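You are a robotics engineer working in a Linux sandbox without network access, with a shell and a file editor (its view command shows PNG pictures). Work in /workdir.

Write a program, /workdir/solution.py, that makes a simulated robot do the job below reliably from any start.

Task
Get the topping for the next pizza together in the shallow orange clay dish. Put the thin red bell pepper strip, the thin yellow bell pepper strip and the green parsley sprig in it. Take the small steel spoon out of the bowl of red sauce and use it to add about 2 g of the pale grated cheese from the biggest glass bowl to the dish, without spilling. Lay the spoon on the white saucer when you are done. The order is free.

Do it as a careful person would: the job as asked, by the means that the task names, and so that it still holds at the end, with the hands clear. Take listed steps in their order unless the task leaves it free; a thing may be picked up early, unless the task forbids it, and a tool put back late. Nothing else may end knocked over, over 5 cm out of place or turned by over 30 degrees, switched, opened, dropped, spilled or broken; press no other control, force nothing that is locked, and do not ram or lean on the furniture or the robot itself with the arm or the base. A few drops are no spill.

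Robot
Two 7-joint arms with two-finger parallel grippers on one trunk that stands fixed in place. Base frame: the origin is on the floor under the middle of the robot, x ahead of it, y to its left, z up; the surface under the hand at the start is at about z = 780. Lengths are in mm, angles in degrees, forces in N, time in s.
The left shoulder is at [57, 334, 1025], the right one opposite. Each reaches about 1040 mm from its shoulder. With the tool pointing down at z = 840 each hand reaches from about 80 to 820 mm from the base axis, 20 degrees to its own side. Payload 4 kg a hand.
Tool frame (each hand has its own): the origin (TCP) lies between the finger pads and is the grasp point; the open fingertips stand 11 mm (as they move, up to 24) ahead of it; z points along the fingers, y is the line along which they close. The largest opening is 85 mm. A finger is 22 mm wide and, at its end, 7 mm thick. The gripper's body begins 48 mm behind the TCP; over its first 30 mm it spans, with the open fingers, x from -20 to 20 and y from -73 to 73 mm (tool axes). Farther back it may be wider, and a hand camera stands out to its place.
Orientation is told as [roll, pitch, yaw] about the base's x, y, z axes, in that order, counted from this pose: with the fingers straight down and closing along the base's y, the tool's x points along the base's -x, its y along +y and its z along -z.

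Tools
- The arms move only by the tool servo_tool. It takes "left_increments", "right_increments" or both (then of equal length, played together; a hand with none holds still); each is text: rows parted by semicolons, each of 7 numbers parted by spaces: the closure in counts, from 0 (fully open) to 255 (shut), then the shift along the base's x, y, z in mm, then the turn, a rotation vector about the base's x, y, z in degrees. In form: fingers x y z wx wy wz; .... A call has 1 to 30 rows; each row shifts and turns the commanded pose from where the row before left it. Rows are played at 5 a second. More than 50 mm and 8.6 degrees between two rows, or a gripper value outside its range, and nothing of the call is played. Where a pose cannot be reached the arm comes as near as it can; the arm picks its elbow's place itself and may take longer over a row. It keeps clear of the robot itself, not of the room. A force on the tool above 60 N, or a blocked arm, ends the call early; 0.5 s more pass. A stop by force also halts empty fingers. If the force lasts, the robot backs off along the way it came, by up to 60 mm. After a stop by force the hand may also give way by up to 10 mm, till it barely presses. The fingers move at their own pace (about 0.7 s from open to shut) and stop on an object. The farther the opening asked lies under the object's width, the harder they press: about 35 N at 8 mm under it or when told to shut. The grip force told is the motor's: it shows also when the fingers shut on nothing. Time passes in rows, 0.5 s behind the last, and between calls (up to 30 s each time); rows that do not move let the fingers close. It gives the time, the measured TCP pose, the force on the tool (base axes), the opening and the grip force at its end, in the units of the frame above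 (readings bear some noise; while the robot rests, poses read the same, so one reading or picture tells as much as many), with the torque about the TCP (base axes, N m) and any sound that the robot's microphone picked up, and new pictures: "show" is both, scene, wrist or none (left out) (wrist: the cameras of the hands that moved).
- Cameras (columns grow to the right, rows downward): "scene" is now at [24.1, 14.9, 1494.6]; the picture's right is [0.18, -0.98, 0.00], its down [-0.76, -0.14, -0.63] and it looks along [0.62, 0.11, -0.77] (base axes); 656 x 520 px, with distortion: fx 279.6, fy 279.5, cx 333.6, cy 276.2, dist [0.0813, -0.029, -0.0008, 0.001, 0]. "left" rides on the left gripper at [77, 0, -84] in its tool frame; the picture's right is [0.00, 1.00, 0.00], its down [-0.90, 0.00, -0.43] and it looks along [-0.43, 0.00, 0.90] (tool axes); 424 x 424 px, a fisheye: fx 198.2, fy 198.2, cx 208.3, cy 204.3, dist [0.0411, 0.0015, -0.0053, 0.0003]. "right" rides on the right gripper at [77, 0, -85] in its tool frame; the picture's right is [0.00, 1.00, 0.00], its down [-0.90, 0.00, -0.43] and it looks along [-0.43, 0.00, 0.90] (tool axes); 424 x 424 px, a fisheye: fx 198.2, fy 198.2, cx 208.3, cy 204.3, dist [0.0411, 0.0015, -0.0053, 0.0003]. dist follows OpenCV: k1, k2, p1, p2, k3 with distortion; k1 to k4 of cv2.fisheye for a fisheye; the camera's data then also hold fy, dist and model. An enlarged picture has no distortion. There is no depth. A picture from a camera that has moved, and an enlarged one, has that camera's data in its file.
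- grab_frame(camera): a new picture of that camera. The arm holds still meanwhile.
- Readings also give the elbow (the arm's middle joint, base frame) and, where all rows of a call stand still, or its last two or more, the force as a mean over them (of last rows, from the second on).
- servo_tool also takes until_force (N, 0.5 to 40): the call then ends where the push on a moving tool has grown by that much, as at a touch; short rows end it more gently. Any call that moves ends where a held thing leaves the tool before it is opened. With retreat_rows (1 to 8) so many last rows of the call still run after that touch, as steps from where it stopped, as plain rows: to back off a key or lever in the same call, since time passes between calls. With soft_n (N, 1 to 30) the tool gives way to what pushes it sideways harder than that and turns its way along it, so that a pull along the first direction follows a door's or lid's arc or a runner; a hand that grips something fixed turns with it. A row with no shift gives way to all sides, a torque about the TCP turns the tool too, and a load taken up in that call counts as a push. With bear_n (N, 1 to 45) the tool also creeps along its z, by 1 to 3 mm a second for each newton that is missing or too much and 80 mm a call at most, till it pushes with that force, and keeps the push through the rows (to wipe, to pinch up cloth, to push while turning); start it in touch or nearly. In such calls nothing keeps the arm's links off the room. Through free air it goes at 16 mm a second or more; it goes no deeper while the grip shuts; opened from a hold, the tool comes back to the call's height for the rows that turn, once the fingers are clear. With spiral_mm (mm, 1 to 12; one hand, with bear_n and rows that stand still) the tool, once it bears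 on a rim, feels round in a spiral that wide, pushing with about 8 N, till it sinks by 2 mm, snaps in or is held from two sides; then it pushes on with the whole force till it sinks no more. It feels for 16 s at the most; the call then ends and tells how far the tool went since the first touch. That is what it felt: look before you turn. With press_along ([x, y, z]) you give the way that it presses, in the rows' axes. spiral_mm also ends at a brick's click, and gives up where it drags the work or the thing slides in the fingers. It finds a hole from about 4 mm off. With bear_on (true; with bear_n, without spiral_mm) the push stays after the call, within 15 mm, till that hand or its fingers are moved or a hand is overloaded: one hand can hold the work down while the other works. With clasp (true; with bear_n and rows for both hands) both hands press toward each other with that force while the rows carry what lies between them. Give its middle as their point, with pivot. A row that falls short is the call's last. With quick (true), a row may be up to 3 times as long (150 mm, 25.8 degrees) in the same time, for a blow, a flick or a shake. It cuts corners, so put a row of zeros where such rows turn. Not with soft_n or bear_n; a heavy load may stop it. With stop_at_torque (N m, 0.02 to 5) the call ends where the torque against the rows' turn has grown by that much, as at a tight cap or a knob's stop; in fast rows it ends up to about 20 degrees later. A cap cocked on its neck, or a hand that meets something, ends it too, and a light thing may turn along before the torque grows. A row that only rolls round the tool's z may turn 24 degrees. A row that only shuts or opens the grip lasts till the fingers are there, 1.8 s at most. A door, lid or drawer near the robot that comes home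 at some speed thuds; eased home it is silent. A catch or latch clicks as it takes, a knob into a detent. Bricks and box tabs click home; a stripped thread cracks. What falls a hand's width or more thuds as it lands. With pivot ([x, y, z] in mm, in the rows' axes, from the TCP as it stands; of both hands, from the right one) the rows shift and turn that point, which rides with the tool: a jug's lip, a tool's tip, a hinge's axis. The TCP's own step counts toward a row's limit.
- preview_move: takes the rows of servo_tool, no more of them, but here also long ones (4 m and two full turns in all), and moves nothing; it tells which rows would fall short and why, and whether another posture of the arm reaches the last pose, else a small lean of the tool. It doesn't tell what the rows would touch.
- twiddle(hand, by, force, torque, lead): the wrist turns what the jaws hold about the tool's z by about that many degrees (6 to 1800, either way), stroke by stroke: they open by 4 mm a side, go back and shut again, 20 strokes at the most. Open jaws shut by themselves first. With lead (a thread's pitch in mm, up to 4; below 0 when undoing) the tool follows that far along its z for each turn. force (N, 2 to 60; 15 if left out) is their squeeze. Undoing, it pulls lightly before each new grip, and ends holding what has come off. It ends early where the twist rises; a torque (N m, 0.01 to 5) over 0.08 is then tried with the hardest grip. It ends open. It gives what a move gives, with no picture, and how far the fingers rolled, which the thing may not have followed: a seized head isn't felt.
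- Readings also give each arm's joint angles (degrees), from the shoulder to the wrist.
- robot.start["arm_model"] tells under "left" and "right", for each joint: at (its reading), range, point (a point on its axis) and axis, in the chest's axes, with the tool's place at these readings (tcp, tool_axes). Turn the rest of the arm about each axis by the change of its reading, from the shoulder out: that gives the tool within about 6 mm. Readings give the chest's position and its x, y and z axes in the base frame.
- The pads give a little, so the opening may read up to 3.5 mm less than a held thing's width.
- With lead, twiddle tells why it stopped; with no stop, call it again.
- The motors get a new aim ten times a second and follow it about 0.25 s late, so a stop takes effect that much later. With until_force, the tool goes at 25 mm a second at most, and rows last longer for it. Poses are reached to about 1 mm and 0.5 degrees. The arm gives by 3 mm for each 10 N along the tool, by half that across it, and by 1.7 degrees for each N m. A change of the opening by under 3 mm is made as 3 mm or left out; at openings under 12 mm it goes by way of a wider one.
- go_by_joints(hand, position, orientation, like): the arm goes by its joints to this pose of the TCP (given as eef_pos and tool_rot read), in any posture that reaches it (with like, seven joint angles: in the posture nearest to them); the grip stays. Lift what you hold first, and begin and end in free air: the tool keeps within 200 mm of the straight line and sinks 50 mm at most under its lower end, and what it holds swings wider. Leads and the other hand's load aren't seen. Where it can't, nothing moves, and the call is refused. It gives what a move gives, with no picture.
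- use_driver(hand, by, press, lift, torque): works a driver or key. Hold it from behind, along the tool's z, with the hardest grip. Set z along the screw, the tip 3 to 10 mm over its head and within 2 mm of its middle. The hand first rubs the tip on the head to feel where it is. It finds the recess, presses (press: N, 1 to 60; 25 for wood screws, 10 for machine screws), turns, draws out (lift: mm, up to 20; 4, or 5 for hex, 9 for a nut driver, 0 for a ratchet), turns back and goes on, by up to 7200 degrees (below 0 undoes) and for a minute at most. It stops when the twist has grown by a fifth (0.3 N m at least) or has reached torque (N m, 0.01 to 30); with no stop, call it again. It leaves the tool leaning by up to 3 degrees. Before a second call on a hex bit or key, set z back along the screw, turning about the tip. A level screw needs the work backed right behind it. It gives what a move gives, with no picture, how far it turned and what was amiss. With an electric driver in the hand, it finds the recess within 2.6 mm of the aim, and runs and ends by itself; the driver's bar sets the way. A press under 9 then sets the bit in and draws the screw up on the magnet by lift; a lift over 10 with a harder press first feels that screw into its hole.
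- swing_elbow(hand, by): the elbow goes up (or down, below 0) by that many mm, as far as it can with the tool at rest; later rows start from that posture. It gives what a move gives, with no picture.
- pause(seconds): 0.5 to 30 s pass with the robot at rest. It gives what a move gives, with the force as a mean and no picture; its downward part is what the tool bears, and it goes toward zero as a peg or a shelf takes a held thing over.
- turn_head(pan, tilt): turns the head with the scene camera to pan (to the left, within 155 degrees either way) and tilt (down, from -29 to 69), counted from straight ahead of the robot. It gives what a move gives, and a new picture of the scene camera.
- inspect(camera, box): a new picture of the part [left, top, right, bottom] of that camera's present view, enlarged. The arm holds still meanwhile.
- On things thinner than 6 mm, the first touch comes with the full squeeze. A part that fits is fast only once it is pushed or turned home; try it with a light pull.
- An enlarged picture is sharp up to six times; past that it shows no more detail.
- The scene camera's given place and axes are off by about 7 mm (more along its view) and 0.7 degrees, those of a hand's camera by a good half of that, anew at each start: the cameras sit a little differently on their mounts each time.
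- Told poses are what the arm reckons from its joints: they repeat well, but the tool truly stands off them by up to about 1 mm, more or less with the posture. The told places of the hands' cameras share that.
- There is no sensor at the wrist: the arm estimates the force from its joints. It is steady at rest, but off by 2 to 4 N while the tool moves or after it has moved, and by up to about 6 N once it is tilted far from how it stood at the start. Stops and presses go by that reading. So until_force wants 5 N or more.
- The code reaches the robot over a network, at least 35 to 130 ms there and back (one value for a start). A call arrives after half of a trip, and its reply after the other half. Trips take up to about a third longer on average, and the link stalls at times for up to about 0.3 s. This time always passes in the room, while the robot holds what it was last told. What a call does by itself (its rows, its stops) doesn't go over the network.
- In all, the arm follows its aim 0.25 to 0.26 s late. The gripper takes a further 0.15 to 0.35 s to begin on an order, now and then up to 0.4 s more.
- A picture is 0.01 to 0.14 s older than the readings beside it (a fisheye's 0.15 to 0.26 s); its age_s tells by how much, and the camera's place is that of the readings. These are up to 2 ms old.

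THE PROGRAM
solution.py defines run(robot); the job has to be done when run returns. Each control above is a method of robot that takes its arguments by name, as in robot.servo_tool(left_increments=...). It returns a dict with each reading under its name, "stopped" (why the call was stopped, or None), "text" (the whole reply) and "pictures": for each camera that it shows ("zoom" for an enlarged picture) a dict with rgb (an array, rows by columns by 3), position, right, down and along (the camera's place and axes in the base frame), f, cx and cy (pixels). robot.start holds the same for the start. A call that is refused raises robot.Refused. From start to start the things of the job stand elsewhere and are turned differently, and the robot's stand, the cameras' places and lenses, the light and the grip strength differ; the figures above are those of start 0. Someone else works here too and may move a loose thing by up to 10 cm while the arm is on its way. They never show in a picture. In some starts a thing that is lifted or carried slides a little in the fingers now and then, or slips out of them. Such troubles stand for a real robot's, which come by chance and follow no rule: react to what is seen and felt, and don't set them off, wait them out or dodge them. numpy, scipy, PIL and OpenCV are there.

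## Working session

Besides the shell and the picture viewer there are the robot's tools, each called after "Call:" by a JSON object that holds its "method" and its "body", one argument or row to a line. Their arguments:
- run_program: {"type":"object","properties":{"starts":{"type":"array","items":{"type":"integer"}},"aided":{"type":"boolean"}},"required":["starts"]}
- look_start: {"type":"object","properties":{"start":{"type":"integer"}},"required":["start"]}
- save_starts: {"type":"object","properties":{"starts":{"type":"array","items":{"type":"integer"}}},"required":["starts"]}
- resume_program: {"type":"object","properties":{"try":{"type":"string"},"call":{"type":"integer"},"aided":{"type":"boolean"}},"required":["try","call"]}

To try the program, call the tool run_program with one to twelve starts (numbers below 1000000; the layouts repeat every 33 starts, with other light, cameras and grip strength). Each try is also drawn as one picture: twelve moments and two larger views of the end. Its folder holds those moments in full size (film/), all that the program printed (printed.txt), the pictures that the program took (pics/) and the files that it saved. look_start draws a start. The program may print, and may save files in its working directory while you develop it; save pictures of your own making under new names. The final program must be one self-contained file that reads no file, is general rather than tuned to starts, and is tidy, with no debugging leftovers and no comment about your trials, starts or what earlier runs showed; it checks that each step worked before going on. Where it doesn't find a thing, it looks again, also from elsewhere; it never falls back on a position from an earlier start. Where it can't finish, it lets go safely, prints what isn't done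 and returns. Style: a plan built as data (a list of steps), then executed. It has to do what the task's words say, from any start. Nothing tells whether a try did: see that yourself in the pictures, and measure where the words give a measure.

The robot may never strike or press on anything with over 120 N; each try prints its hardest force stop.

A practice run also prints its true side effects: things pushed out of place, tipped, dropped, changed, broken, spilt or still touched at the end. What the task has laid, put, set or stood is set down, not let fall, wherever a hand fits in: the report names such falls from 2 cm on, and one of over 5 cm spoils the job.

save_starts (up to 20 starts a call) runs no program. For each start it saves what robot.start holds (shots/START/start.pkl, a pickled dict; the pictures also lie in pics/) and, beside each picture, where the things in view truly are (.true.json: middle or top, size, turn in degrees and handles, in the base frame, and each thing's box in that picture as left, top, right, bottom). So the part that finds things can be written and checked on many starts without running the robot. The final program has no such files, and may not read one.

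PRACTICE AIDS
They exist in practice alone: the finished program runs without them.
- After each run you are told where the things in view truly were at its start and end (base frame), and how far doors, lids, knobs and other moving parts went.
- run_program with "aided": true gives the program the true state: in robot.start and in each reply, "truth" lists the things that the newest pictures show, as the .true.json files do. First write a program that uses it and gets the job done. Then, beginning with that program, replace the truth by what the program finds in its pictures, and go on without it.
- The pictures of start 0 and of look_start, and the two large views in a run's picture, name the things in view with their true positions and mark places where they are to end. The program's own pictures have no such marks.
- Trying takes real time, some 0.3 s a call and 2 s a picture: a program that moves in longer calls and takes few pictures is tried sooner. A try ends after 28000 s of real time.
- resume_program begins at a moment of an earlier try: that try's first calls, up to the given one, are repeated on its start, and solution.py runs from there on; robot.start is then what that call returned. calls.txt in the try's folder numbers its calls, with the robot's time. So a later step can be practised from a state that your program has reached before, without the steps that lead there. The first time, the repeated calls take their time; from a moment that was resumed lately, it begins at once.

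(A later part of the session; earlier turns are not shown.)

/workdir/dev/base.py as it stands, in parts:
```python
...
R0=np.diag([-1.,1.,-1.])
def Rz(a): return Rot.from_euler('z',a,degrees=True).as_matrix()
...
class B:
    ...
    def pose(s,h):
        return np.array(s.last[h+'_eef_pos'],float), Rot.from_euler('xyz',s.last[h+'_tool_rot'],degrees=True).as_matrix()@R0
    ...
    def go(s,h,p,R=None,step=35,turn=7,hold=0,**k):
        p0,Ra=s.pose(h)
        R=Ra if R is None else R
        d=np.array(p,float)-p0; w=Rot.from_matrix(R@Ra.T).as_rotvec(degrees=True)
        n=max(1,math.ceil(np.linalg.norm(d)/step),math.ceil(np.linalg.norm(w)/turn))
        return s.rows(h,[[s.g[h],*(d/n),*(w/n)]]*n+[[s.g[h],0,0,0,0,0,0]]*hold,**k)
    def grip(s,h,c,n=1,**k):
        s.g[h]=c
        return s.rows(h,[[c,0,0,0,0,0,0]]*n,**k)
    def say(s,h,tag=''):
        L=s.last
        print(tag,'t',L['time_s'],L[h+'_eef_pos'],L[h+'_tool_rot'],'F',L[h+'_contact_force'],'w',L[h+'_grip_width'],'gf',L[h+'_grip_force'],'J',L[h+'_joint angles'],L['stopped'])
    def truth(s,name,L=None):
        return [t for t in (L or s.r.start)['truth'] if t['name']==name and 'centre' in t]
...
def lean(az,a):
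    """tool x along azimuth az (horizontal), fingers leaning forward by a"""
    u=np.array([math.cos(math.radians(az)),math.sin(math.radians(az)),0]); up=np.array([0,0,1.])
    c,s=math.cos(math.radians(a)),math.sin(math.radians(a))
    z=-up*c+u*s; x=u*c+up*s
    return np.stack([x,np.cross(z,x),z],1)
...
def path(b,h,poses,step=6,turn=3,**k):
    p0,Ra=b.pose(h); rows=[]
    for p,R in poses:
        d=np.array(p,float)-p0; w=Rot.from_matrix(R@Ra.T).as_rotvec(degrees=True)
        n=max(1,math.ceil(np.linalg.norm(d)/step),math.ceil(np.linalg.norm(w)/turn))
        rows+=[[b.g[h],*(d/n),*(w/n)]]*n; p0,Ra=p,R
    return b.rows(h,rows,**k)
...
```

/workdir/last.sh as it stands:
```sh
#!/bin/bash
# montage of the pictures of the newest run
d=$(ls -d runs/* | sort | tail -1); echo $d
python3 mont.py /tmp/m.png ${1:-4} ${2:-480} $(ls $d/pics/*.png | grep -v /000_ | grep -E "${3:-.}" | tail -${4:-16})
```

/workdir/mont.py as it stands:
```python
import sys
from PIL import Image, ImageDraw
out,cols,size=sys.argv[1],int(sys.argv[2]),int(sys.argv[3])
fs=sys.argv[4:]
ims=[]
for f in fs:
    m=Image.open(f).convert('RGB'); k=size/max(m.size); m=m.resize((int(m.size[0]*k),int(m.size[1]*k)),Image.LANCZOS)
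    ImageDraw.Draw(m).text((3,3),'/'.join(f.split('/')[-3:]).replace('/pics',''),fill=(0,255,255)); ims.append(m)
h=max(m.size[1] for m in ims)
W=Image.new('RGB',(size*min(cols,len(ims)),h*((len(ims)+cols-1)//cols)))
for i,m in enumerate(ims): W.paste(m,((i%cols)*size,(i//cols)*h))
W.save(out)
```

View /tmp/m.png

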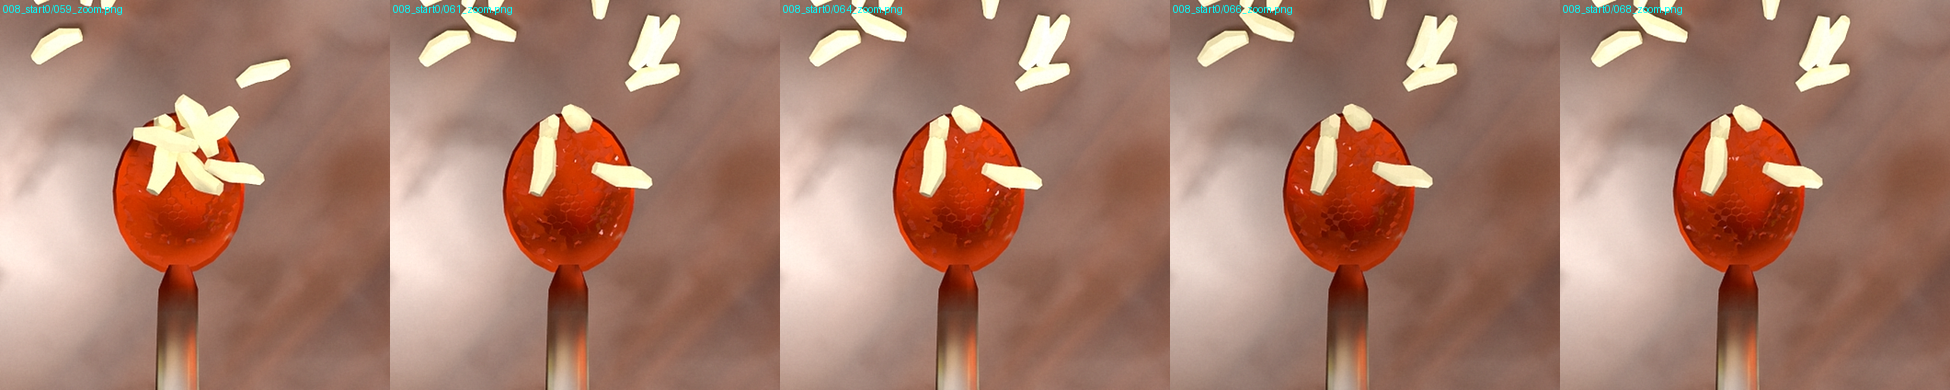

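```bash
cd /workdir; cat > dev/e7.py <<'E'
def weigh(b,n=5,s=2):
    o=[]
    for i in range(n):
        r=b.r.pause(seconds=s); o.append(r['right_mean force']+r['right_ft_torque'])
    o=np.array(o); print('weigh',o[:,2],o.mean(0).round(3))
def run(robot):
    b=B(robot)
    D=np.array([590,-140,0.]); C=np.array([511,73,0.])
    # right hand: dish rim on the robot's right-front side, fingers along the wall slope
    az=115; u=lean(az,0)[:,0]; up=np.array([0,0,1.])
    e=math.radians(38); z=u*math.cos(e)-up*math.sin(e); x=np.cross(u,up); 
    R=np.stack([x,np.cross(z,x),z],1)
    az=60; u=lean(az,0)[:,0]; z=u*math.cos(e)-up*math.sin(e); x=np.cross(u,up); R=np.stack([x,np.cross(z,x),z],1)
    rim=D-u*82+[0,0,804]
    b.g['right']=190
    b.go('right',[500,-230,1000],lean(-90,0)); b.say('right')
    b.go('right',rim-z*70+[0,0,60],R); b.say('right')
    r=b.go('right',rim-z*45,R,show='both'); b.say('right')
    r=b.go('right',rim-z*2,R,step=5,until_force=8,show='wrist'); b.say('right')
    b.grip('right',255,2); b.say('right')
    weigh(b,3,1)
    p,R=b.pose('right')
    r=b.go('right',p+[0,0,25],R,step=5,show='both'); b.say('right'); print(b.truth('clay dish',r))
    weigh(b,3,1)
    # left hand: cheese bowl rim
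    b.g['left']=190
    rimc=C+[0,52,0]
    b.go('left',rimc+[0,0,900],R0); b.say('left')
    r=b.go('left',rimc+[0,0,838],R0,step=5,until_force=8,show='wrist'); b.say('left')
    b.grip('left',255,2); b.say('left')
    r=b.go('left',rimc+[0,0,960],R0,step=10,show='both'); b.say('left'); print(b.truth('grated cheese bowl',r))
E
cat dev/base.py dev/e7.py > solution.py
```

```text
(no output)
```

Call:
{"method": "run_program", "body": {
  "starts": [0],
  "aided": true
}}

```text
start 0: the program ran to its end; ended at 29 s after 17 calls; force stops 0; side effects: cheese bowl is still touched; picture: runs/009_start0/film.png
truly, at the start (base frame, mm): bell pepper strip middle [384.0, 206.0, 782.0], turned -28.0 degrees; clay dish middle [590.0, -140.0, 793.0], turned -90.0 degrees; bell pepper strip middle [486.0, -59.0, 782.0], turned 100.0 degrees; parsley sprig middle [398.0, -5.0, 784.0], turned -61.0 degrees; small spoon middle [518.0, -324.0, 806.0], turned 126.0 degrees; grated cheese bowl middle [511.0, 73.0, 807.0], turned -55.0 degrees; saucer top [506.0, 334.0, 784.0], turned 150.0 degrees; pizza sauce bowl middle [530.0, -340.0, 799.0], turned 90.0 degrees; diced tomato bowl middle [721.0, -228.0, 799.0], turned -90.0 degrees; sweetcorn bowl middle [705.0, -306.0, 799.0], turned -90.0 degrees; saucer middle [506.0, 334.0, 788.0], turned 150.0 degrees; olive bowl middle [828.0, -255.0, 803.0], turned -90.0 degrees; pizza seasoning bowl middle [830.0, -85.0, 795.0], turned -90.0 degrees; chilli flake bowl middle [773.0, 18.0, 795.0], turned -90.0 degrees; bread slice middle [776.0, -476.0, 813.0]
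truly, at the end (base frame, mm): bell pepper strip middle [384.0, 206.0, 782.0], turned -28.0 degrees; clay dish middle [590.0, -140.0, 793.0], turned -90.0 degrees; bell pepper strip middle [486.0, -59.0, 782.0], turned 100.0 degrees; parsley sprig middle [398.0, -5.0, 784.0], turned -61.0 degrees; small spoon middle [518.0, -324.0, 806.0], turned 126.0 degrees; grated cheese bowl middle [513.0, 77.0, 919.0], turned -52.0 degrees; saucer top [506.0, 334.0, 784.0], turned 150.0 degrees; pizza sauce bowl middle [530.0, -340.0, 799.0], turned 90.0 degrees; saucer middle [506.0, 334.0, 788.0], turned 150.0 degrees; sweetcorn bowl middle [705.0, -306.0, 799.0], turned -90.0 degrees; diced tomato bowl middle [721.0, -228.0, 799.0], turned -90.0 degrees; chilli flake bowl middle [773.0, 18.0, 795.0], turned -90.0 degrees; oregano bowl middle [835.0, -23.0, 795.0], turned -90.0 degrees; olive bowl middle [828.0, -255.0, 803.0], turned -90.0 degrees; pizza seasoning bowl middle [830.0, -85.0, 795.0], turned -90.0 degrees; pan support middle [853.0, 366.0, 883.0], turned -90.0 degrees
 t 2.8 [498.9, -225.8, 1007.6] [-0.2, 0.0, 69.0] F [-1.2, -0.1, -1.0] w 22.0 gf 0.0 J [-21.9, 71.0, -117.7, 86.0, 70.9, 117.4, 175.5] None
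 t 3.6 [497.4, -225.5, 1006.3] [-0.7, -0.8, 69.9] F [-0.6, 1.3, -0.3] w 22.0 gf 0.0 J [-22.2, 71.8, -118.9, 87.4, 71.6, 117.4, 175.4] None
 t 4.4 [497.2, -225.5, 1002.5] [-1.6, -1.3, 70.9] F [-0.4, -0.1, -0.1] w 22.0 gf 0.1 J [-22.3, 72.6, -119.7, 88.9, 72.6, 117.4, 175.5] None
 t 6.6 [496.3, -222.8, 991.9] [-4.2, -2.9, 73.7] F [-1.3, -0.6, -1.6] w 22.0 gf 0.0 J [-22.3, 75.1, -122.2, 93.5, 75.7, 117.5, 175.3] None
 t 8.0 [496.3, -222.8, 992.0] [-4.2, -2.9, 73.7] F [-1.6, -0.5, -1.7] w 0.0 gf 27.1 J [-22.3, 75.1, -122.2, 93.5, 75.7, 117.5, 175.3] None
weigh [-1.75 -1.75 -1.72] [-1.46  -0.77  -1.74   0.033 -0.257  0.11 ]
 t 14.2 [494.4, -222.2, 1005.8] [-4.2, -2.9, 73.7] F [-0.9, -0.3, -0.8] w 0.0 gf 27.0 J [-22.1, 73.5, -122.7, 92.2, 74.5, 118.0, 175.6] None
[{'name': 'clay dish', 'centre': [590.0, -140.0, 793.0], 'size': [168.0, 164.0, 26.0], 'yaw': -90.0, 'tilt': 0, 'foot_top_z': [780.0, 806.0]}]
weigh [-0.81 -0.83 -0.85] [-0.883 -0.573 -0.83   0.153 -0.227 -0.057]
 t 21.2 [510.4, 124.5, 899.5] [0.1, 0.2, 0.1] F [0.2, 0.9, 1.3] w 21.6 gf 0.0 J [-8.6, 48.6, -61.9, 87.6, 44.3, 71.2, 119.8] None
 t 24.4 [511.6, 124.4, 839.0] [0.1, 0.2, 0.1] F [0.2, 0.7, 0.8] w 21.6 gf 0.1 J [-7.5, 53.4, -58.7, 91.5, 49.4, 64.5, 116.2] None
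 t 26.0 [511.3, 123.2, 841.1] [-0.9, 0.0, -0.5] F [-2.2, -0.3, 3.3] w 5.6 gf 33.1 J [-8.3, 53.2, -59.3, 92.0, 49.3, 63.8, 116.9] None
 t 29.0 [511.7, 125.9, 958.0] [0.8, -0.2, 0.2] F [-0.3, 0.1, -3.6] w 4.8 gf 33.1 J [-8.7, 44.6, -64.1, 82.2, 40.8, 78.6, 122.7] None
[{'name': 'grated cheese bowl', 'centre': [512.0, 77.0, 919.0], 'size': [111.0, 108.0, 53.0], 'yaw': -52.0, 'tilt': 7, 'foot_top_z': [883.0, 955.0]}]
```

```bash
cd /workdir; ./last.sh 4 480 . 12; tail -3 $(ls -d runs/* | tail -1)/calls.txt
```

```text
runs/009_start0
15 24.4 s servo_tool
16 26.0 s servo_tool
17 29.0 s servo_tool
```

View /tmp/m.png

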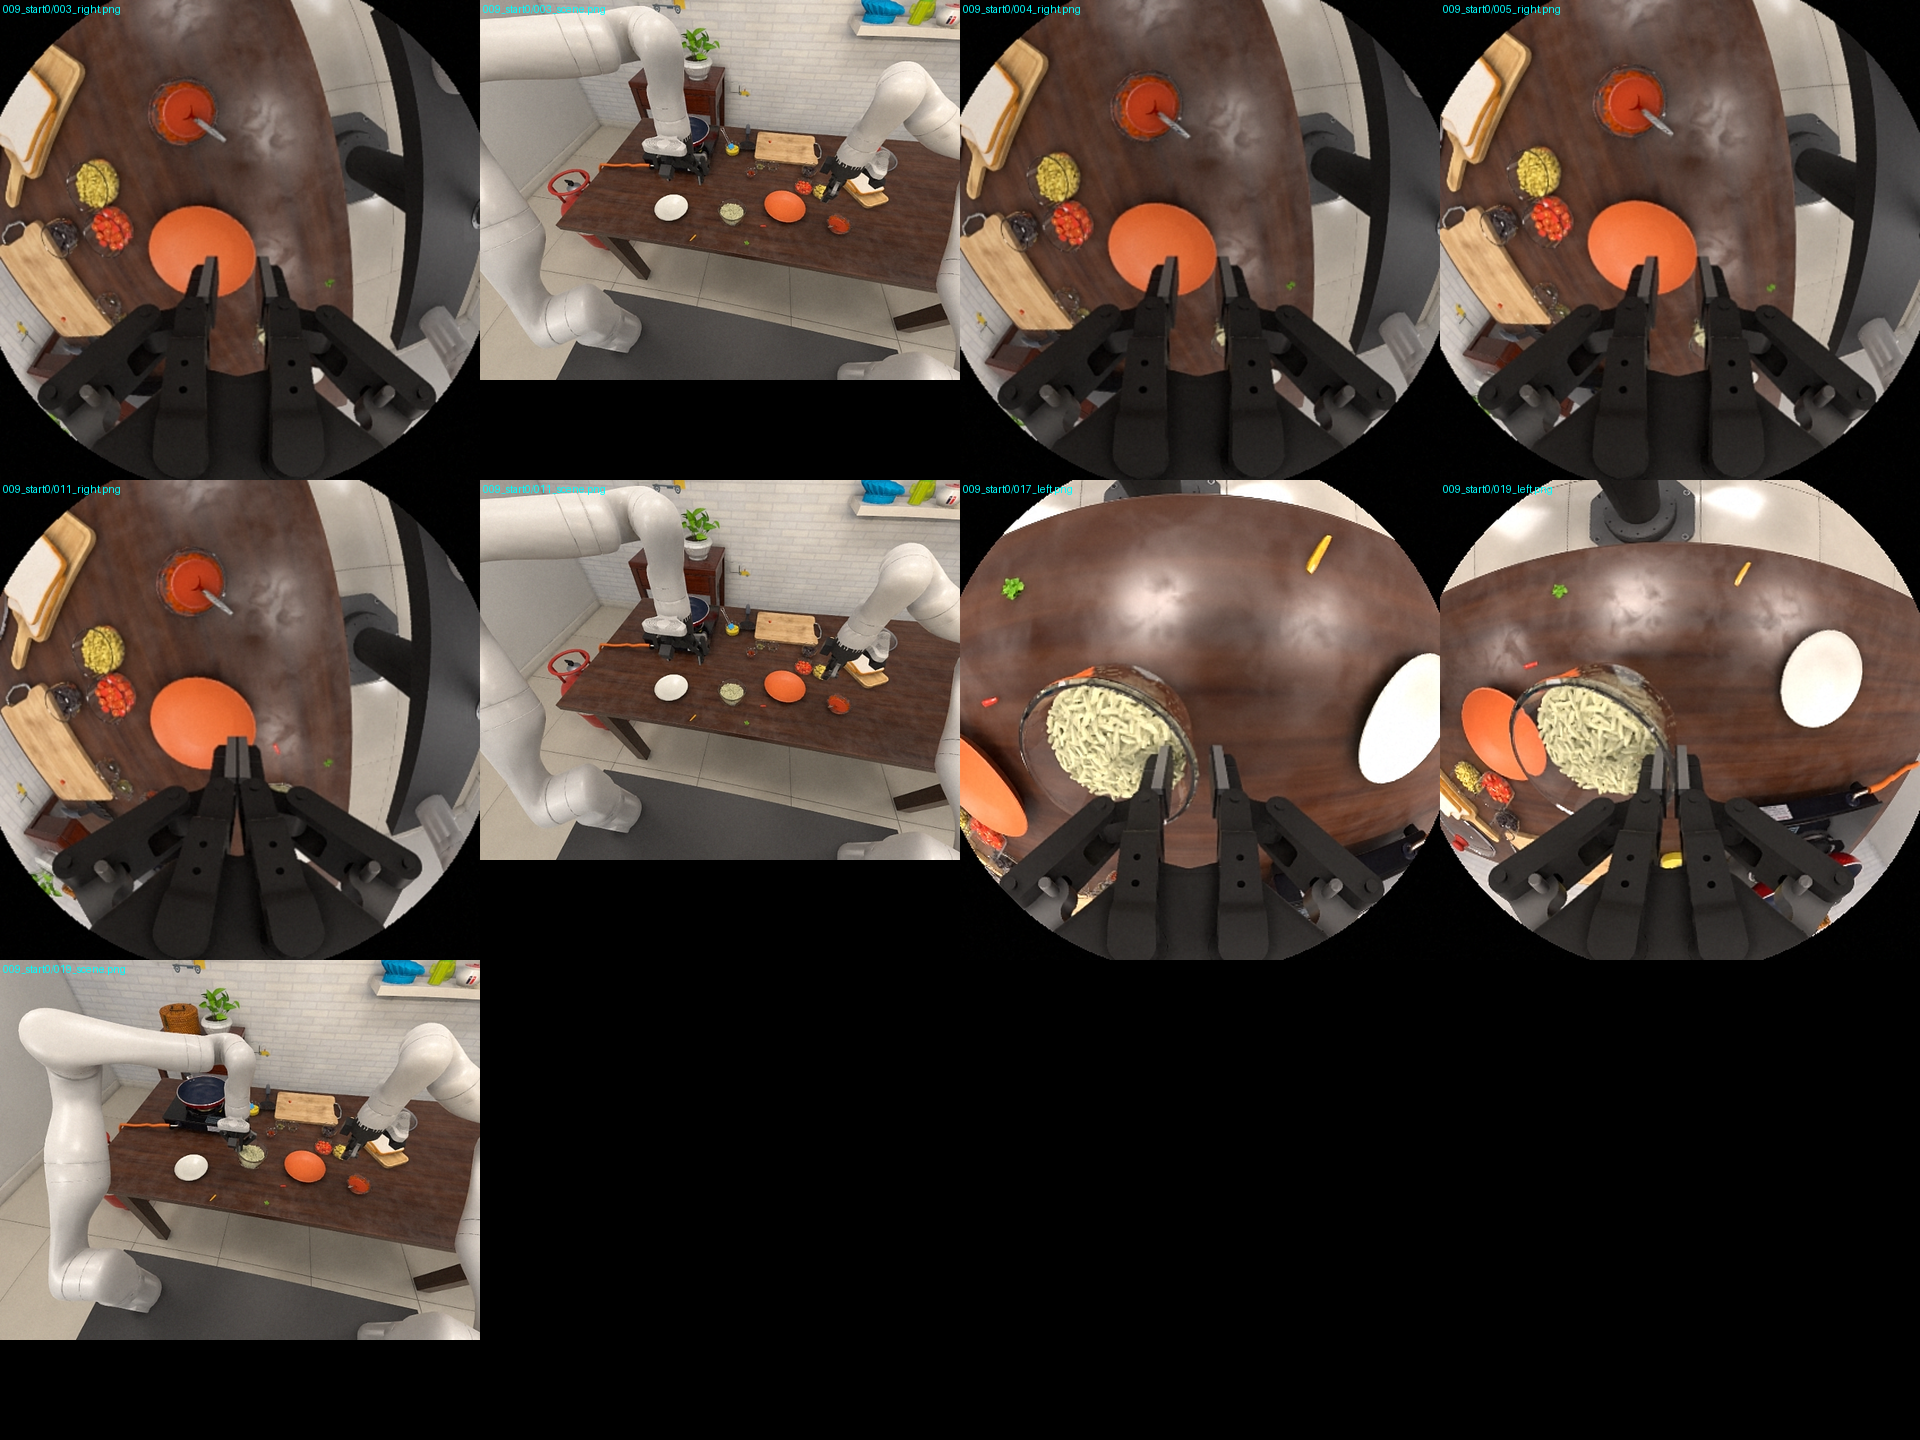

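```bash
cd /workdir; python3 - <<'E'
s=open('dev/e7.py').read()
s=s.replace("az=60; u=lean(az,0)[:,0]; z=u*math.cos(e)-up*math.sin(e); x=np.cross(u,up)","az=35; u=lean(az,0)[:,0]; z=u*math.cos(e)-up*math.sin(e); x=np.cross(up,u)")
s=s.replace("lean(-90,0)","lean(125,0)")
open('dev/e7.py','w').write(s)
E
cat dev/base.py dev/e7.py > solution.py
```

```text
(no output)
```

Call:
{"method": "run_program", "body": {
  "starts": [0],
  "aided": true
}}

```text
start 0: the program ran to its end; ended at 36 s after 16 calls; force stops 0; side effects: clay dish was pushed out of place; cheese bowl is still touched; clay dish is still touched; picture: runs/010_start0/film.png
truly, at the start (base frame, mm): bell pepper strip middle [384.0, 206.0, 782.0], turned -28.0 degrees; clay dish middle [590.0, -140.0, 793.0], turned -90.0 degrees; bell pepper strip middle [486.0, -59.0, 782.0], turned 100.0 degrees; parsley sprig middle [398.0, -5.0, 784.0], turned -61.0 degrees; small spoon middle [518.0, -324.0, 806.0], turned 126.0 degrees; grated cheese bowl middle [511.0, 73.0, 807.0], turned -55.0 degrees; saucer top [506.0, 334.0, 784.0], turned 150.0 degrees; pizza sauce bowl middle [530.0, -340.0, 799.0], turned 90.0 degrees; diced tomato bowl middle [721.0, -228.0, 799.0], turned -90.0 degrees; sweetcorn bowl middle [705.0, -306.0, 799.0], turned -90.0 degrees; saucer middle [506.0, 334.0, 788.0], turned 150.0 degrees; olive bowl middle [828.0, -255.0, 803.0], turned -90.0 degrees; pizza seasoning bowl middle [830.0, -85.0, 795.0], turned -90.0 degrees; chilli flake bowl middle [773.0, 18.0, 795.0], turned -90.0 degrees; bread slice middle [776.0, -476.0, 813.0]
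truly, at the end (base frame, mm): bell pepper strip middle [384.0, 206.0, 782.0], turned -28.0 degrees; clay dish middle [590.0, -137.0, 831.0], turned -88.0 degrees; bell pepper strip middle [486.0, -59.0, 782.0], turned 100.0 degrees; parsley sprig middle [398.0, -5.0, 784.0], turned -61.0 degrees; grated cheese bowl middle [511.0, 79.0, 921.0], turned -53.0 degrees; saucer top [506.0, 334.0, 784.0], turned 150.0 degrees; pizza sauce bowl middle [530.0, -340.0, 799.0], turned 90.0 degrees; diced tomato bowl middle [721.0, -228.0, 799.0], turned -90.0 degrees; sweetcorn bowl middle [705.0, -306.0, 799.0], turned -90.0 degrees; saucer middle [506.0, 334.0, 788.0], turned 150.0 degrees; olive bowl middle [828.0, -255.0, 803.0], turned -90.0 degrees; chilli flake bowl middle [773.0, 18.0, 795.0], turned -90.0 degrees; pizza seasoning bowl middle [830.0, -85.0, 795.0], turned -90.0 degrees; oregano bowl middle [835.0, -23.0, 795.0], turned -90.0 degrees; serving board middle [814.0, -444.0, 788.0], turned -61.0 degrees; bread slice middle [776.0, -476.0, 813.0]
 t 2.2 [500.6, -230.2, 999.7] [0.1, -0.2, -55.1] F [-0.2, 0.3, -0.1] w 22.0 gf 0.0 J [-17.1, 28.7, -46.6, 87.1, 21.5, 73.4, 92.8] None
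 t 6.8 [477.2, -218.5, 907.7] [51.8, 0.1, -54.6] F [-2.7, -3.6, 0.5] w 22.0 gf 0.1 J [-57.0, 64.8, -87.7, 145.2, 134.0, 45.5, 6.4] None
 t 7.6 [480.6, -218.1, 899.4] [51.8, 0.1, -54.6] F [-2.4, -1.8, 0.6] w 22.0 gf 0.0 J [-56.0, 67.6, -87.5, 145.1, 134.5, 47.9, 7.8] None
STOPPED stopped in row 22 (right hand): the force on the tool changed by as much as was asked; the commanded pose now lies on the row's line, as far along as the tool got
 t 12.9 [520.5, -187.4, 809.2] [51.8, 0.0, -55.0] F [-3.3, -2.4, 0.9] w 22.0 gf 0.0 J [-44.9, 84.9, -75.1, 140.0, 151.4, 58.6, 7.7] stopped in row 22 (right hand): the force on the tool changed by as much as was asked; the commanded pose now lies on the row's line, as far along as the tool got
 t 14.5 [520.7, -188.3, 808.7] [51.5, 0.0, -55.0] F [-2.4, -3.0, 0.5] w 6.8 gf 34.6 J [-44.9, 84.7, -75.0, 139.8, 151.0, 58.3, 7.8] None
weigh [0.49 0.47 0.45] [-2.453 -2.993  0.47   0.237  0.19   0.253]
 t 21.0 [520.7, -189.2, 833.8] [51.8, 0.2, -55.1] F [-2.6, -1.9, -2.4] w 6.8 gf 35.2 J [-45.7, 80.5, -78.0, 140.1, 146.8, 56.4, 7.2] None
[{'name': 'clay dish', 'centre': [591.0, -138.0, 832.0], 'size': [168.0, 164.0, 26.0], 'yaw': -88.0, 'tilt': 9, 'foot_top_z': [801.0, 863.0]}]
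weigh [-2.22 -2.2  -2.22] [-2.72  -1.987 -2.213  0.08   0.01  -0.04 ]
 t 27.9 [510.7, 124.6, 899.8] [-0.1, 0.0, 0.1] F [-0.6, 1.1, 0.6] w 21.6 gf 0.1 J [-8.9, 48.5, -62.1, 87.9, 44.3, 70.9, 119.8] None
 t 31.1 [510.9, 125.3, 837.5] [0.2, 0.0, -0.3] F [1.4, 0.6, 2.0] w 21.6 gf 0.0 J [-7.6, 53.4, -58.7, 91.9, 49.8, 64.3, 116.1] None
 t 32.5 [510.9, 123.1, 840.2] [-0.9, 0.0, -0.5] F [-1.3, 2.3, 6.2] w 5.6 gf 33.6 J [-8.3, 53.3, -59.4, 92.1, 49.4, 63.7, 116.7] None
 t 35.6 [510.4, 127.1, 958.4] [0.9, 0.0, 0.2] F [-0.8, 0.8, -4.2] w 4.8 gf 33.7 J [-8.8, 44.6, -64.2, 82.2, 40.7, 78.9, 122.8] None
[{'name': 'grated cheese bowl', 'centre': [511.0, 79.0, 921.0], 'size': [111.0, 108.0, 53.0], 'yaw': -53.0, 'tilt': 7, 'foot_top_z': [886.0, 957.0]}]
```

```bash
cd /workdir; ./last.sh 4 480 . 8; tail -3 $(ls -d runs/* | tail -1)/calls.txt
```

```text
runs/010_start0
14 31.1 s servo_tool
15 32.5 s servo_tool
16 35.6 s servo_tool
```

View /tmp/m.png

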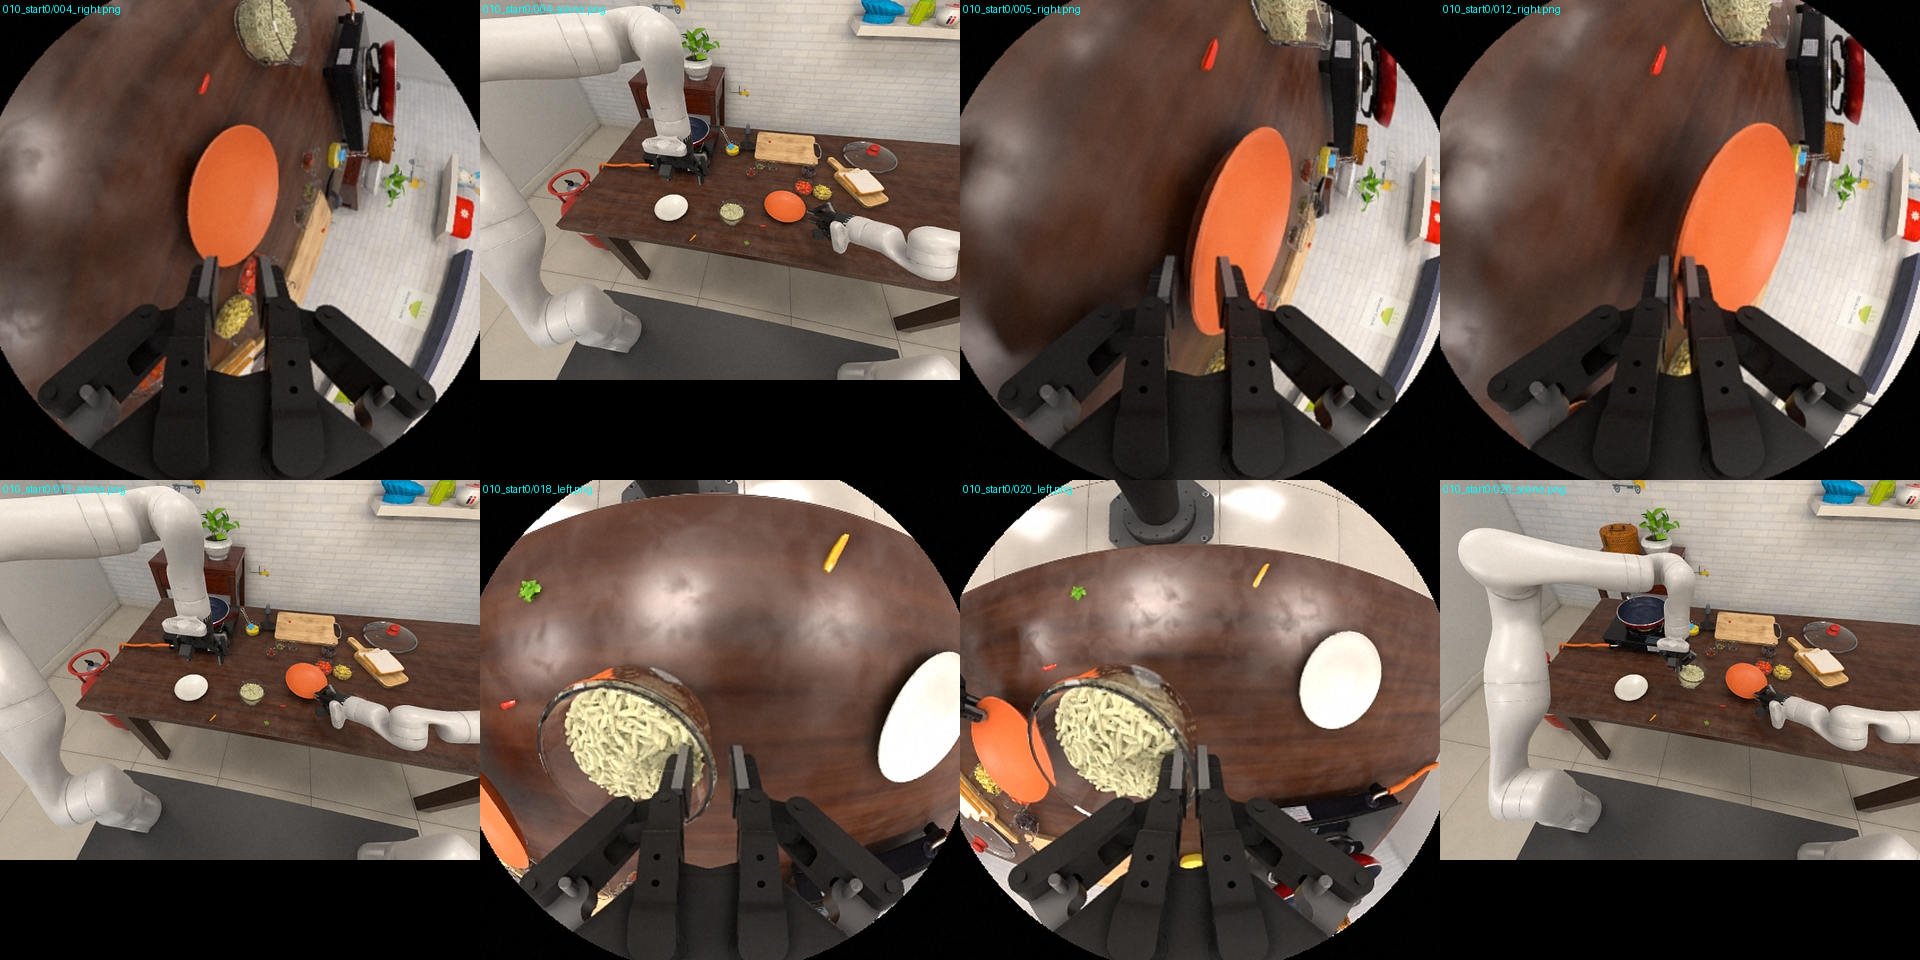

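```bash
cd /workdir; cat > dev/e8.py <<'E'
def weigh(b,n=5,s=2):
    o=[]
    for i in range(n):
        r=b.r.pause(seconds=s); o.append(r['right_mean force']+r['right_ft_torque'])
    o=np.array(o); print('weigh',b.last['time_s'],o[:,2],o.mean(0).round(3))
def run(robot):
    b=B(robot); b.g={'left':255,'right':255}
    b.go('left',[480,200,1130],R0,step=15)
    for k in (77,154,231): b.go('left',[480,200,1130],Rz(k)@R0,turn=6)
    b.say('left')
    p,R=b.pose('right'); ax=np.cross([0,0,1],lean(35,0)[:,0])
    r=b.go('right',[530,-160,990],Rot.from_rotvec(ax*9,degrees=True).as_matrix()@R,step=10,show='scene'); b.say('right'); print(b.truth('clay dish',r))
    D=np.array(b.truth('clay dish',r)[0]['centre'])
    s=lean(141,0)[:,0]; ax=np.cross([0,0,1],s); Rb=Rz(231)@R0
    lip=np.array([0,-106,2.])
    def pose(t):
        R=Rot.from_rotvec(ax*t,degrees=True).as_matrix()@Rb
        return D+[0,0,55+max(0,55-t)*0.8]-s*12-R@lip,R
    path(b,'left',[pose(20),pose(45)],step=20,turn=5,show='scene'); b.say('left')
    weigh(b,5,1.5)
    path(b,'left',[pose(t) for t in (60,80,100,120,135)],step=15,turn=4,show='both'); b.say('left')
    weigh(b,5,1.5)
    path(b,'left',[pose(t) for t in (120,100,80,45)],step=25,turn=7,show='both'); b.say('left')
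    robot.grab_frame(camera='right')
    weigh(b,3,1.5)
E
cat dev/base.py dev/e8.py > solution.py
```

```text
(no output)
```

Call:
{"method": "resume_program", "body": {
  "try": "010_start0",
  "call": 16,
  "aided": true
}}

```text
start 0: the program ran to its end; ended at 97 s after 23 calls; force stops 0; side effects: cheese bowl tipped; spilled 27 ml or g; cheese bowl was pushed out of place; clay dish was pushed out of place; cheese bowl is still touched; clay dish is still touched; picture: runs/011_start0/film.png
truly, at the start (base frame, mm): bell pepper strip middle [384.0, 206.0, 782.0], turned -28.0 degrees; clay dish middle [590.0, -140.0, 793.0], turned -90.0 degrees; bell pepper strip middle [486.0, -59.0, 782.0], turned 100.0 degrees; parsley sprig middle [398.0, -5.0, 784.0], turned -61.0 degrees; small spoon middle [518.0, -324.0, 806.0], turned 126.0 degrees; grated cheese bowl middle [511.0, 73.0, 807.0], turned -55.0 degrees; saucer top [506.0, 334.0, 784.0], turned 150.0 degrees; pizza sauce bowl middle [530.0, -340.0, 799.0], turned 90.0 degrees; diced tomato bowl middle [721.0, -228.0, 799.0], turned -90.0 degrees; sweetcorn bowl middle [705.0, -306.0, 799.0], turned -90.0 degrees; saucer middle [506.0, 334.0, 788.0], turned 150.0 degrees; olive bowl middle [828.0, -255.0, 803.0], turned -90.0 degrees; pizza seasoning bowl middle [830.0, -85.0, 795.0], turned -90.0 degrees; chilli flake bowl middle [773.0, 18.0, 795.0], turned -90.0 degrees; bread slice middle [776.0, -476.0, 813.0]
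truly, at the end (base frame, mm): clay dish middle [599.0, -109.0, 974.0], turned -88.0 degrees; bell pepper strip middle [486.0, -59.0, 782.0], turned 100.0 degrees; parsley sprig middle [398.0, -5.0, 784.0], turned -61.0 degrees; small spoon middle [518.0, -324.0, 806.0], turned 126.0 degrees; grated cheese bowl middle [648.0, -151.0, 1065.0], turned -154.0 degrees; saucer top [506.0, 334.0, 784.0], turned 150.0 degrees; pizza sauce bowl middle [530.0, -340.0, 799.0], turned 90.0 degrees; diced tomato bowl middle [721.0, -228.0, 799.0], turned -90.0 degrees; sweetcorn bowl middle [705.0, -306.0, 799.0], turned -90.0 degrees; chilli flake bowl middle [773.0, 18.0, 795.0], turned -90.0 degrees; pizza seasoning bowl middle [830.0, -85.0, 795.0], turned -90.0 degrees; olive bowl middle [828.0, -255.0, 803.0], turned -90.0 degrees; oregano bowl middle [835.0, -23.0, 795.0], turned -90.0 degrees; bread slice middle [776.0, -476.0, 813.0]; bread slice middle [794.0, -458.0, 800.0]; serving board middle [814.0, -444.0, 788.0], turned -61.0 degrees
 t 48.7 [479.9, 199.5, 1129.7] [0.0, 0.2, -128.8] F [0.1, -1.2, -2.3] w 4.8 gf 33.1 J [3.8, 18.7, -20.5, 69.8, 6.6, 92.6, -74.1] None
 t 52.5 [530.5, -159.4, 990.2] [42.8, 0.0, -55.1] F [-2.5, -2.8, -3.9] w 6.8 gf 34.8 J [-47.1, 47.3, -93.5, 122.2, 87.8, 40.1, 33.1] None
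[{'name': 'clay dish', 'centre': [599.0, -109.0, 975.0], 'size': [168.0, 164.0, 26.0], 'yaw': -88.0, 'tilt': 1, 'foot_top_z': [960.0, 989.0]}]
 t 57.3 [637.8, -93.5, 1103.2] [15.9, 0.1, -129.0] F [-0.2, 1.2, -1.8] w 4.8 gf 33.4 J [35.7, 59.0, -16.1, 1.2, 15.2, 104.0, -87.3] None
weigh 57.3 [-2.5  -2.51 -2.49 -2.48 -2.51] [-2.454 -2.274 -2.498  0.244 -0.064  0.012]
 t 75.7 [548.8, -67.5, 1103.7] [134.6, 0.2, -128.9] F [4.2, -2.8, 1.5] w 4.8 gf 32.8 J [66.5, 73.5, 39.3, 110.8, -39.3, -116.6, -130.8] None
weigh 75.7 [-3.37 -3.39 -3.39 -3.39 -3.38] [-3.024 -1.802 -3.384  0.034 -0.162 -0.102]
 t 90.1 [640.7, -142.9, 1124.9] [64.2, -0.4, -129.0] F [2.4, -1.6, 0.0] w 4.8 gf 33.6 J [49.0, 26.9, 14.9, 90.3, 80.6, -6.2, -175.5] None
weigh 90.1 [-3.38 -3.35 -3.39] [-2.92  -2.213 -3.373  0.12  -0.097 -0.043]
```

```bash
cd /workdir; ./last.sh 3 640 . 7; cat $(ls -d runs/* | tail -1)/calls.txt | tail -22 | tr '\n' ';'
```

```text
runs/011_start0
18 42.2 s servo_tool;19 45.4 s servo_tool;20 48.7 s servo_tool;21 52.5 s servo_tool;22 57.3 s servo_tool;23 59.4 s pause;24 61.5 s pause;25 63.6 s pause;26 65.7 s pause;27 67.8 s pause;28 74.5 s servo_tool;29 75.7 s servo_tool;30 77.9 s pause;31 80.0 s pause;32 82.0 s pause;33 84.1 s pause;34 86.2 s pause;35 90.1 s servo_tool;36 90.2 s grab_frame;37 92.3 s pause;38 94.4 s pause;39 96.5 s pause;
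```

View /tmp/m.png

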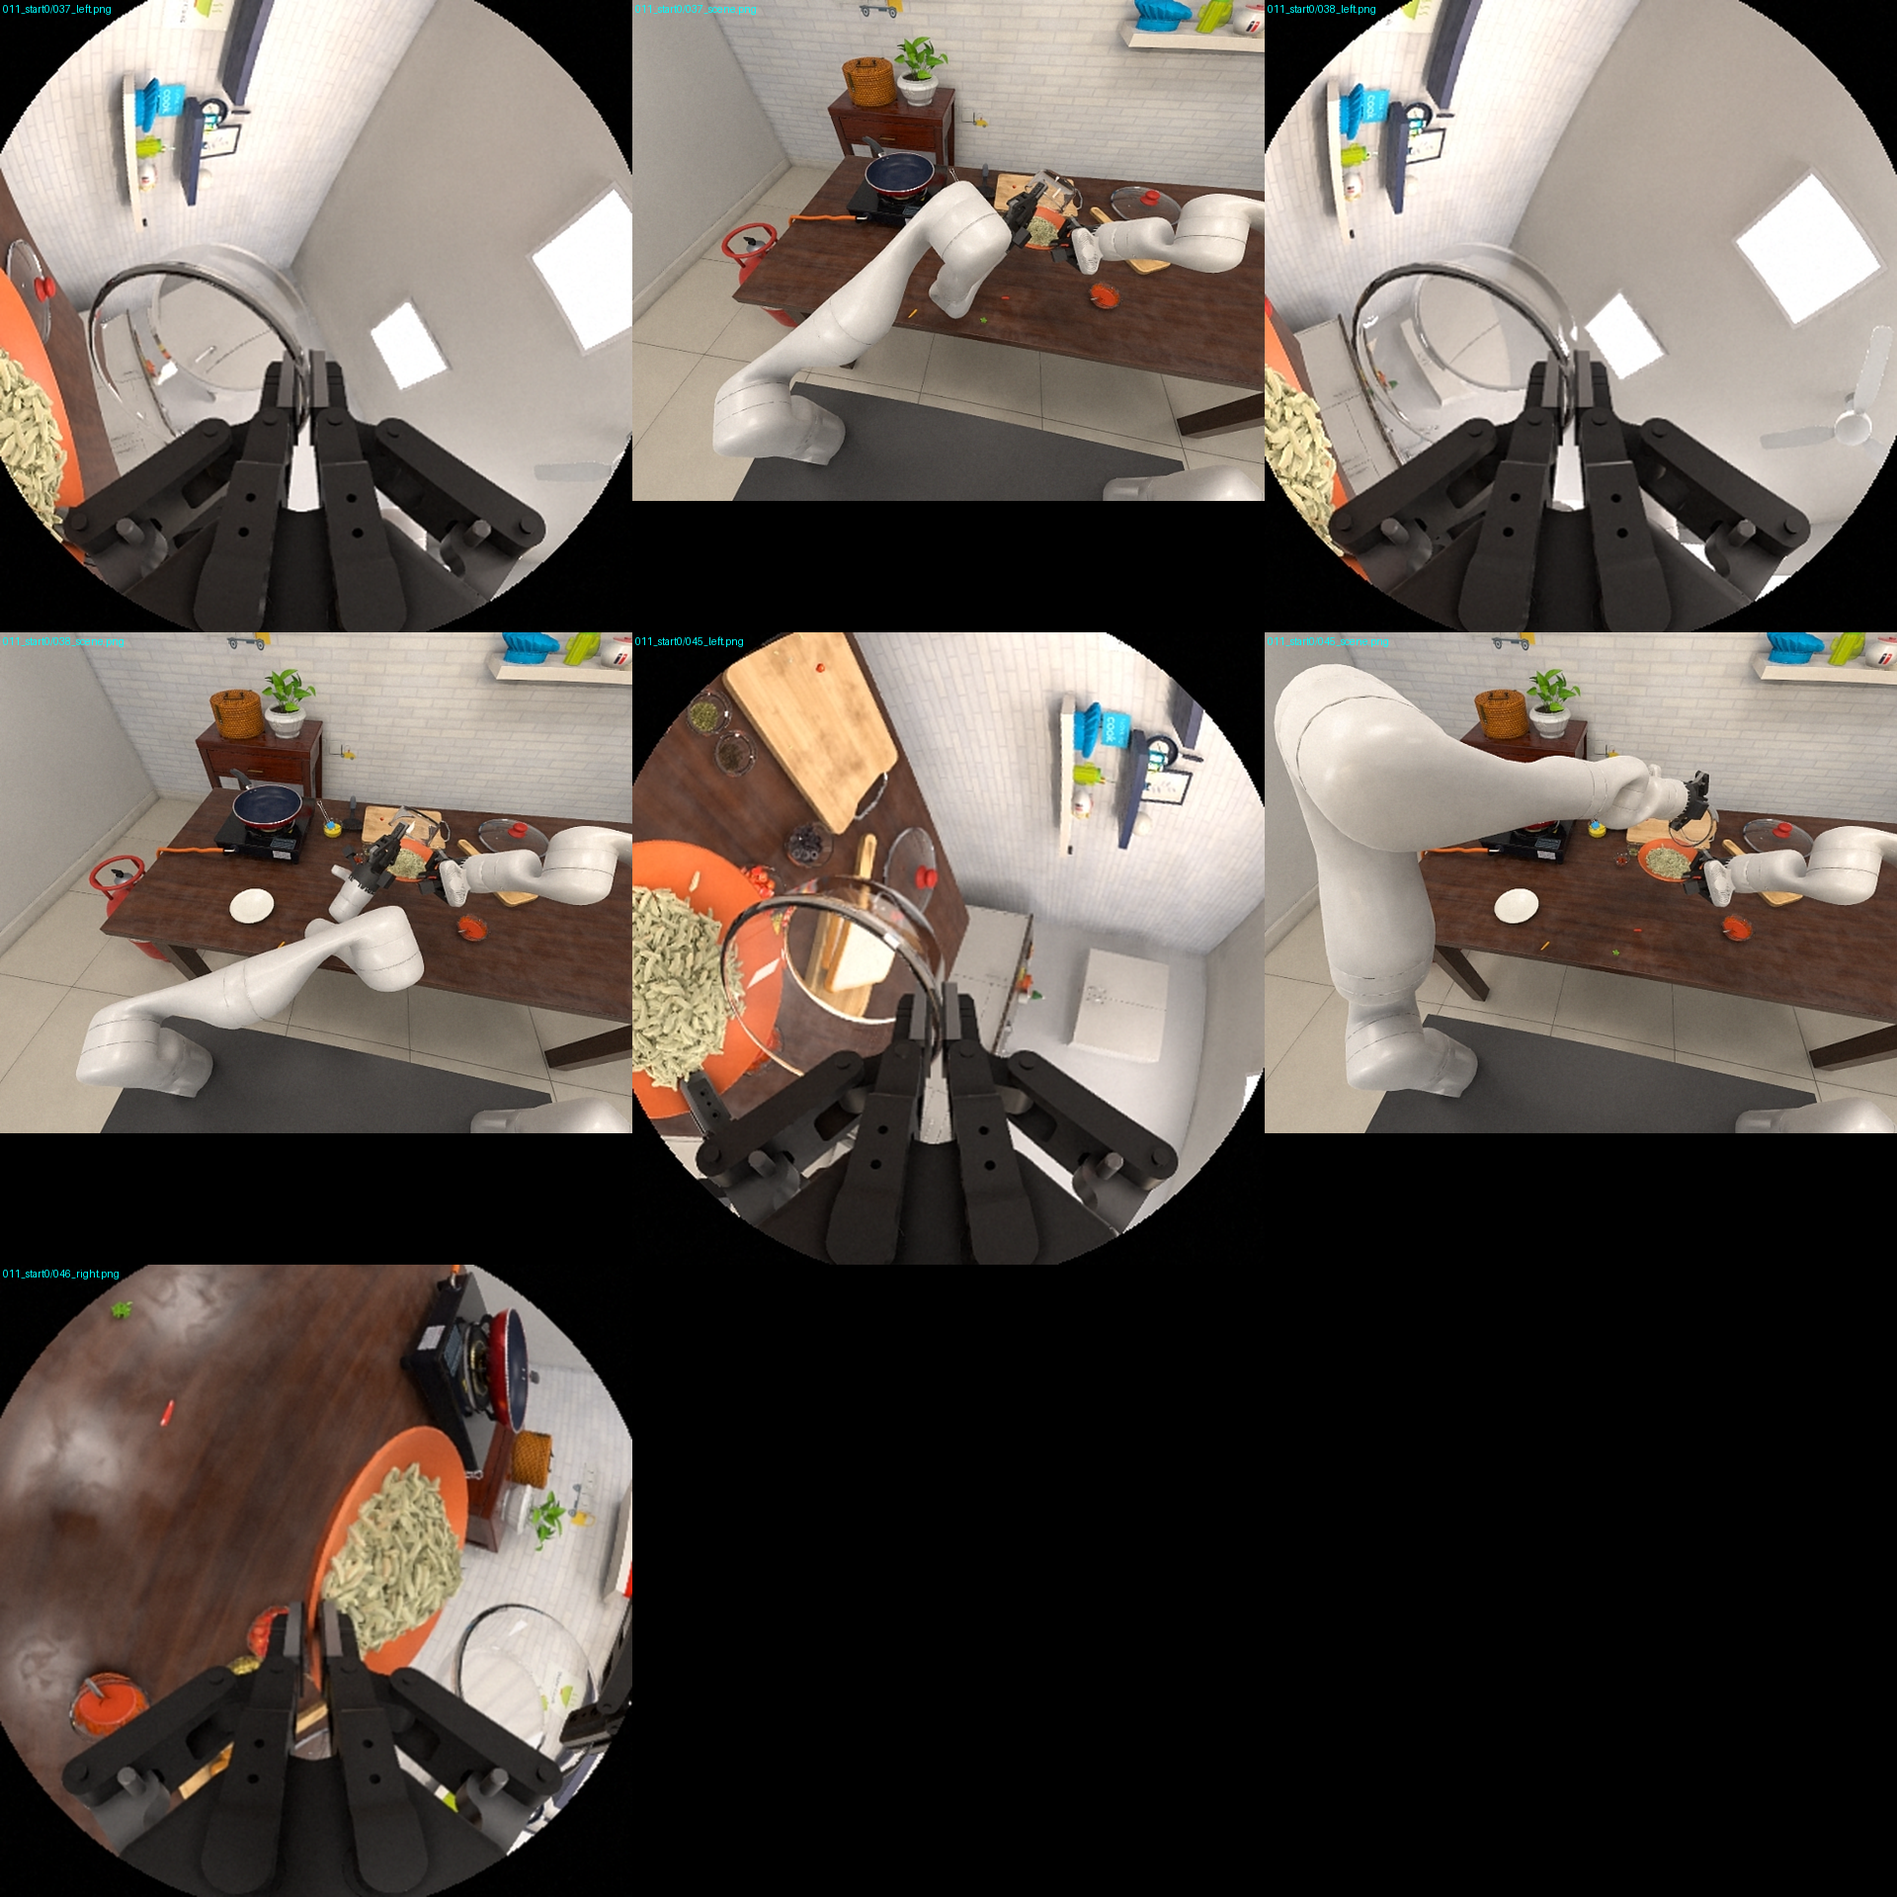

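```bash
cd /workdir; cat > dev/e9.py <<'E'
def run(robot):
    b=B(robot); b.g={'left':255,'right':255}
    s=lean(141,0)[:,0]; ax=np.cross([0,0,1],s); Rb=Rz(231)@R0
    lip=np.array([0,-106,2.])
    def pose(x,y,t):
        R=Rot.from_rotvec(ax*t,degrees=True).as_matrix()@Rb
        return np.array([x,y,860+max(0,55-t)*0.8])-R@lip,R
    path(b,'left',[pose(450,150,20),pose(420,120,45),pose(420,120,55)],step=20,turn=5,show='scene'); b.say('left')
    pts=[(520,120),(620,120),(620,40),(520,40),(420,40)]
    t=55
    for x,y in pts:
        t+=4
        r=path(b,'left',[pose(x,y,t)],step=14,turn=1,show='both'); b.say('left',t)
E
cat dev/base.py dev/e9.py > solution.py
```

```text
(no output)
```

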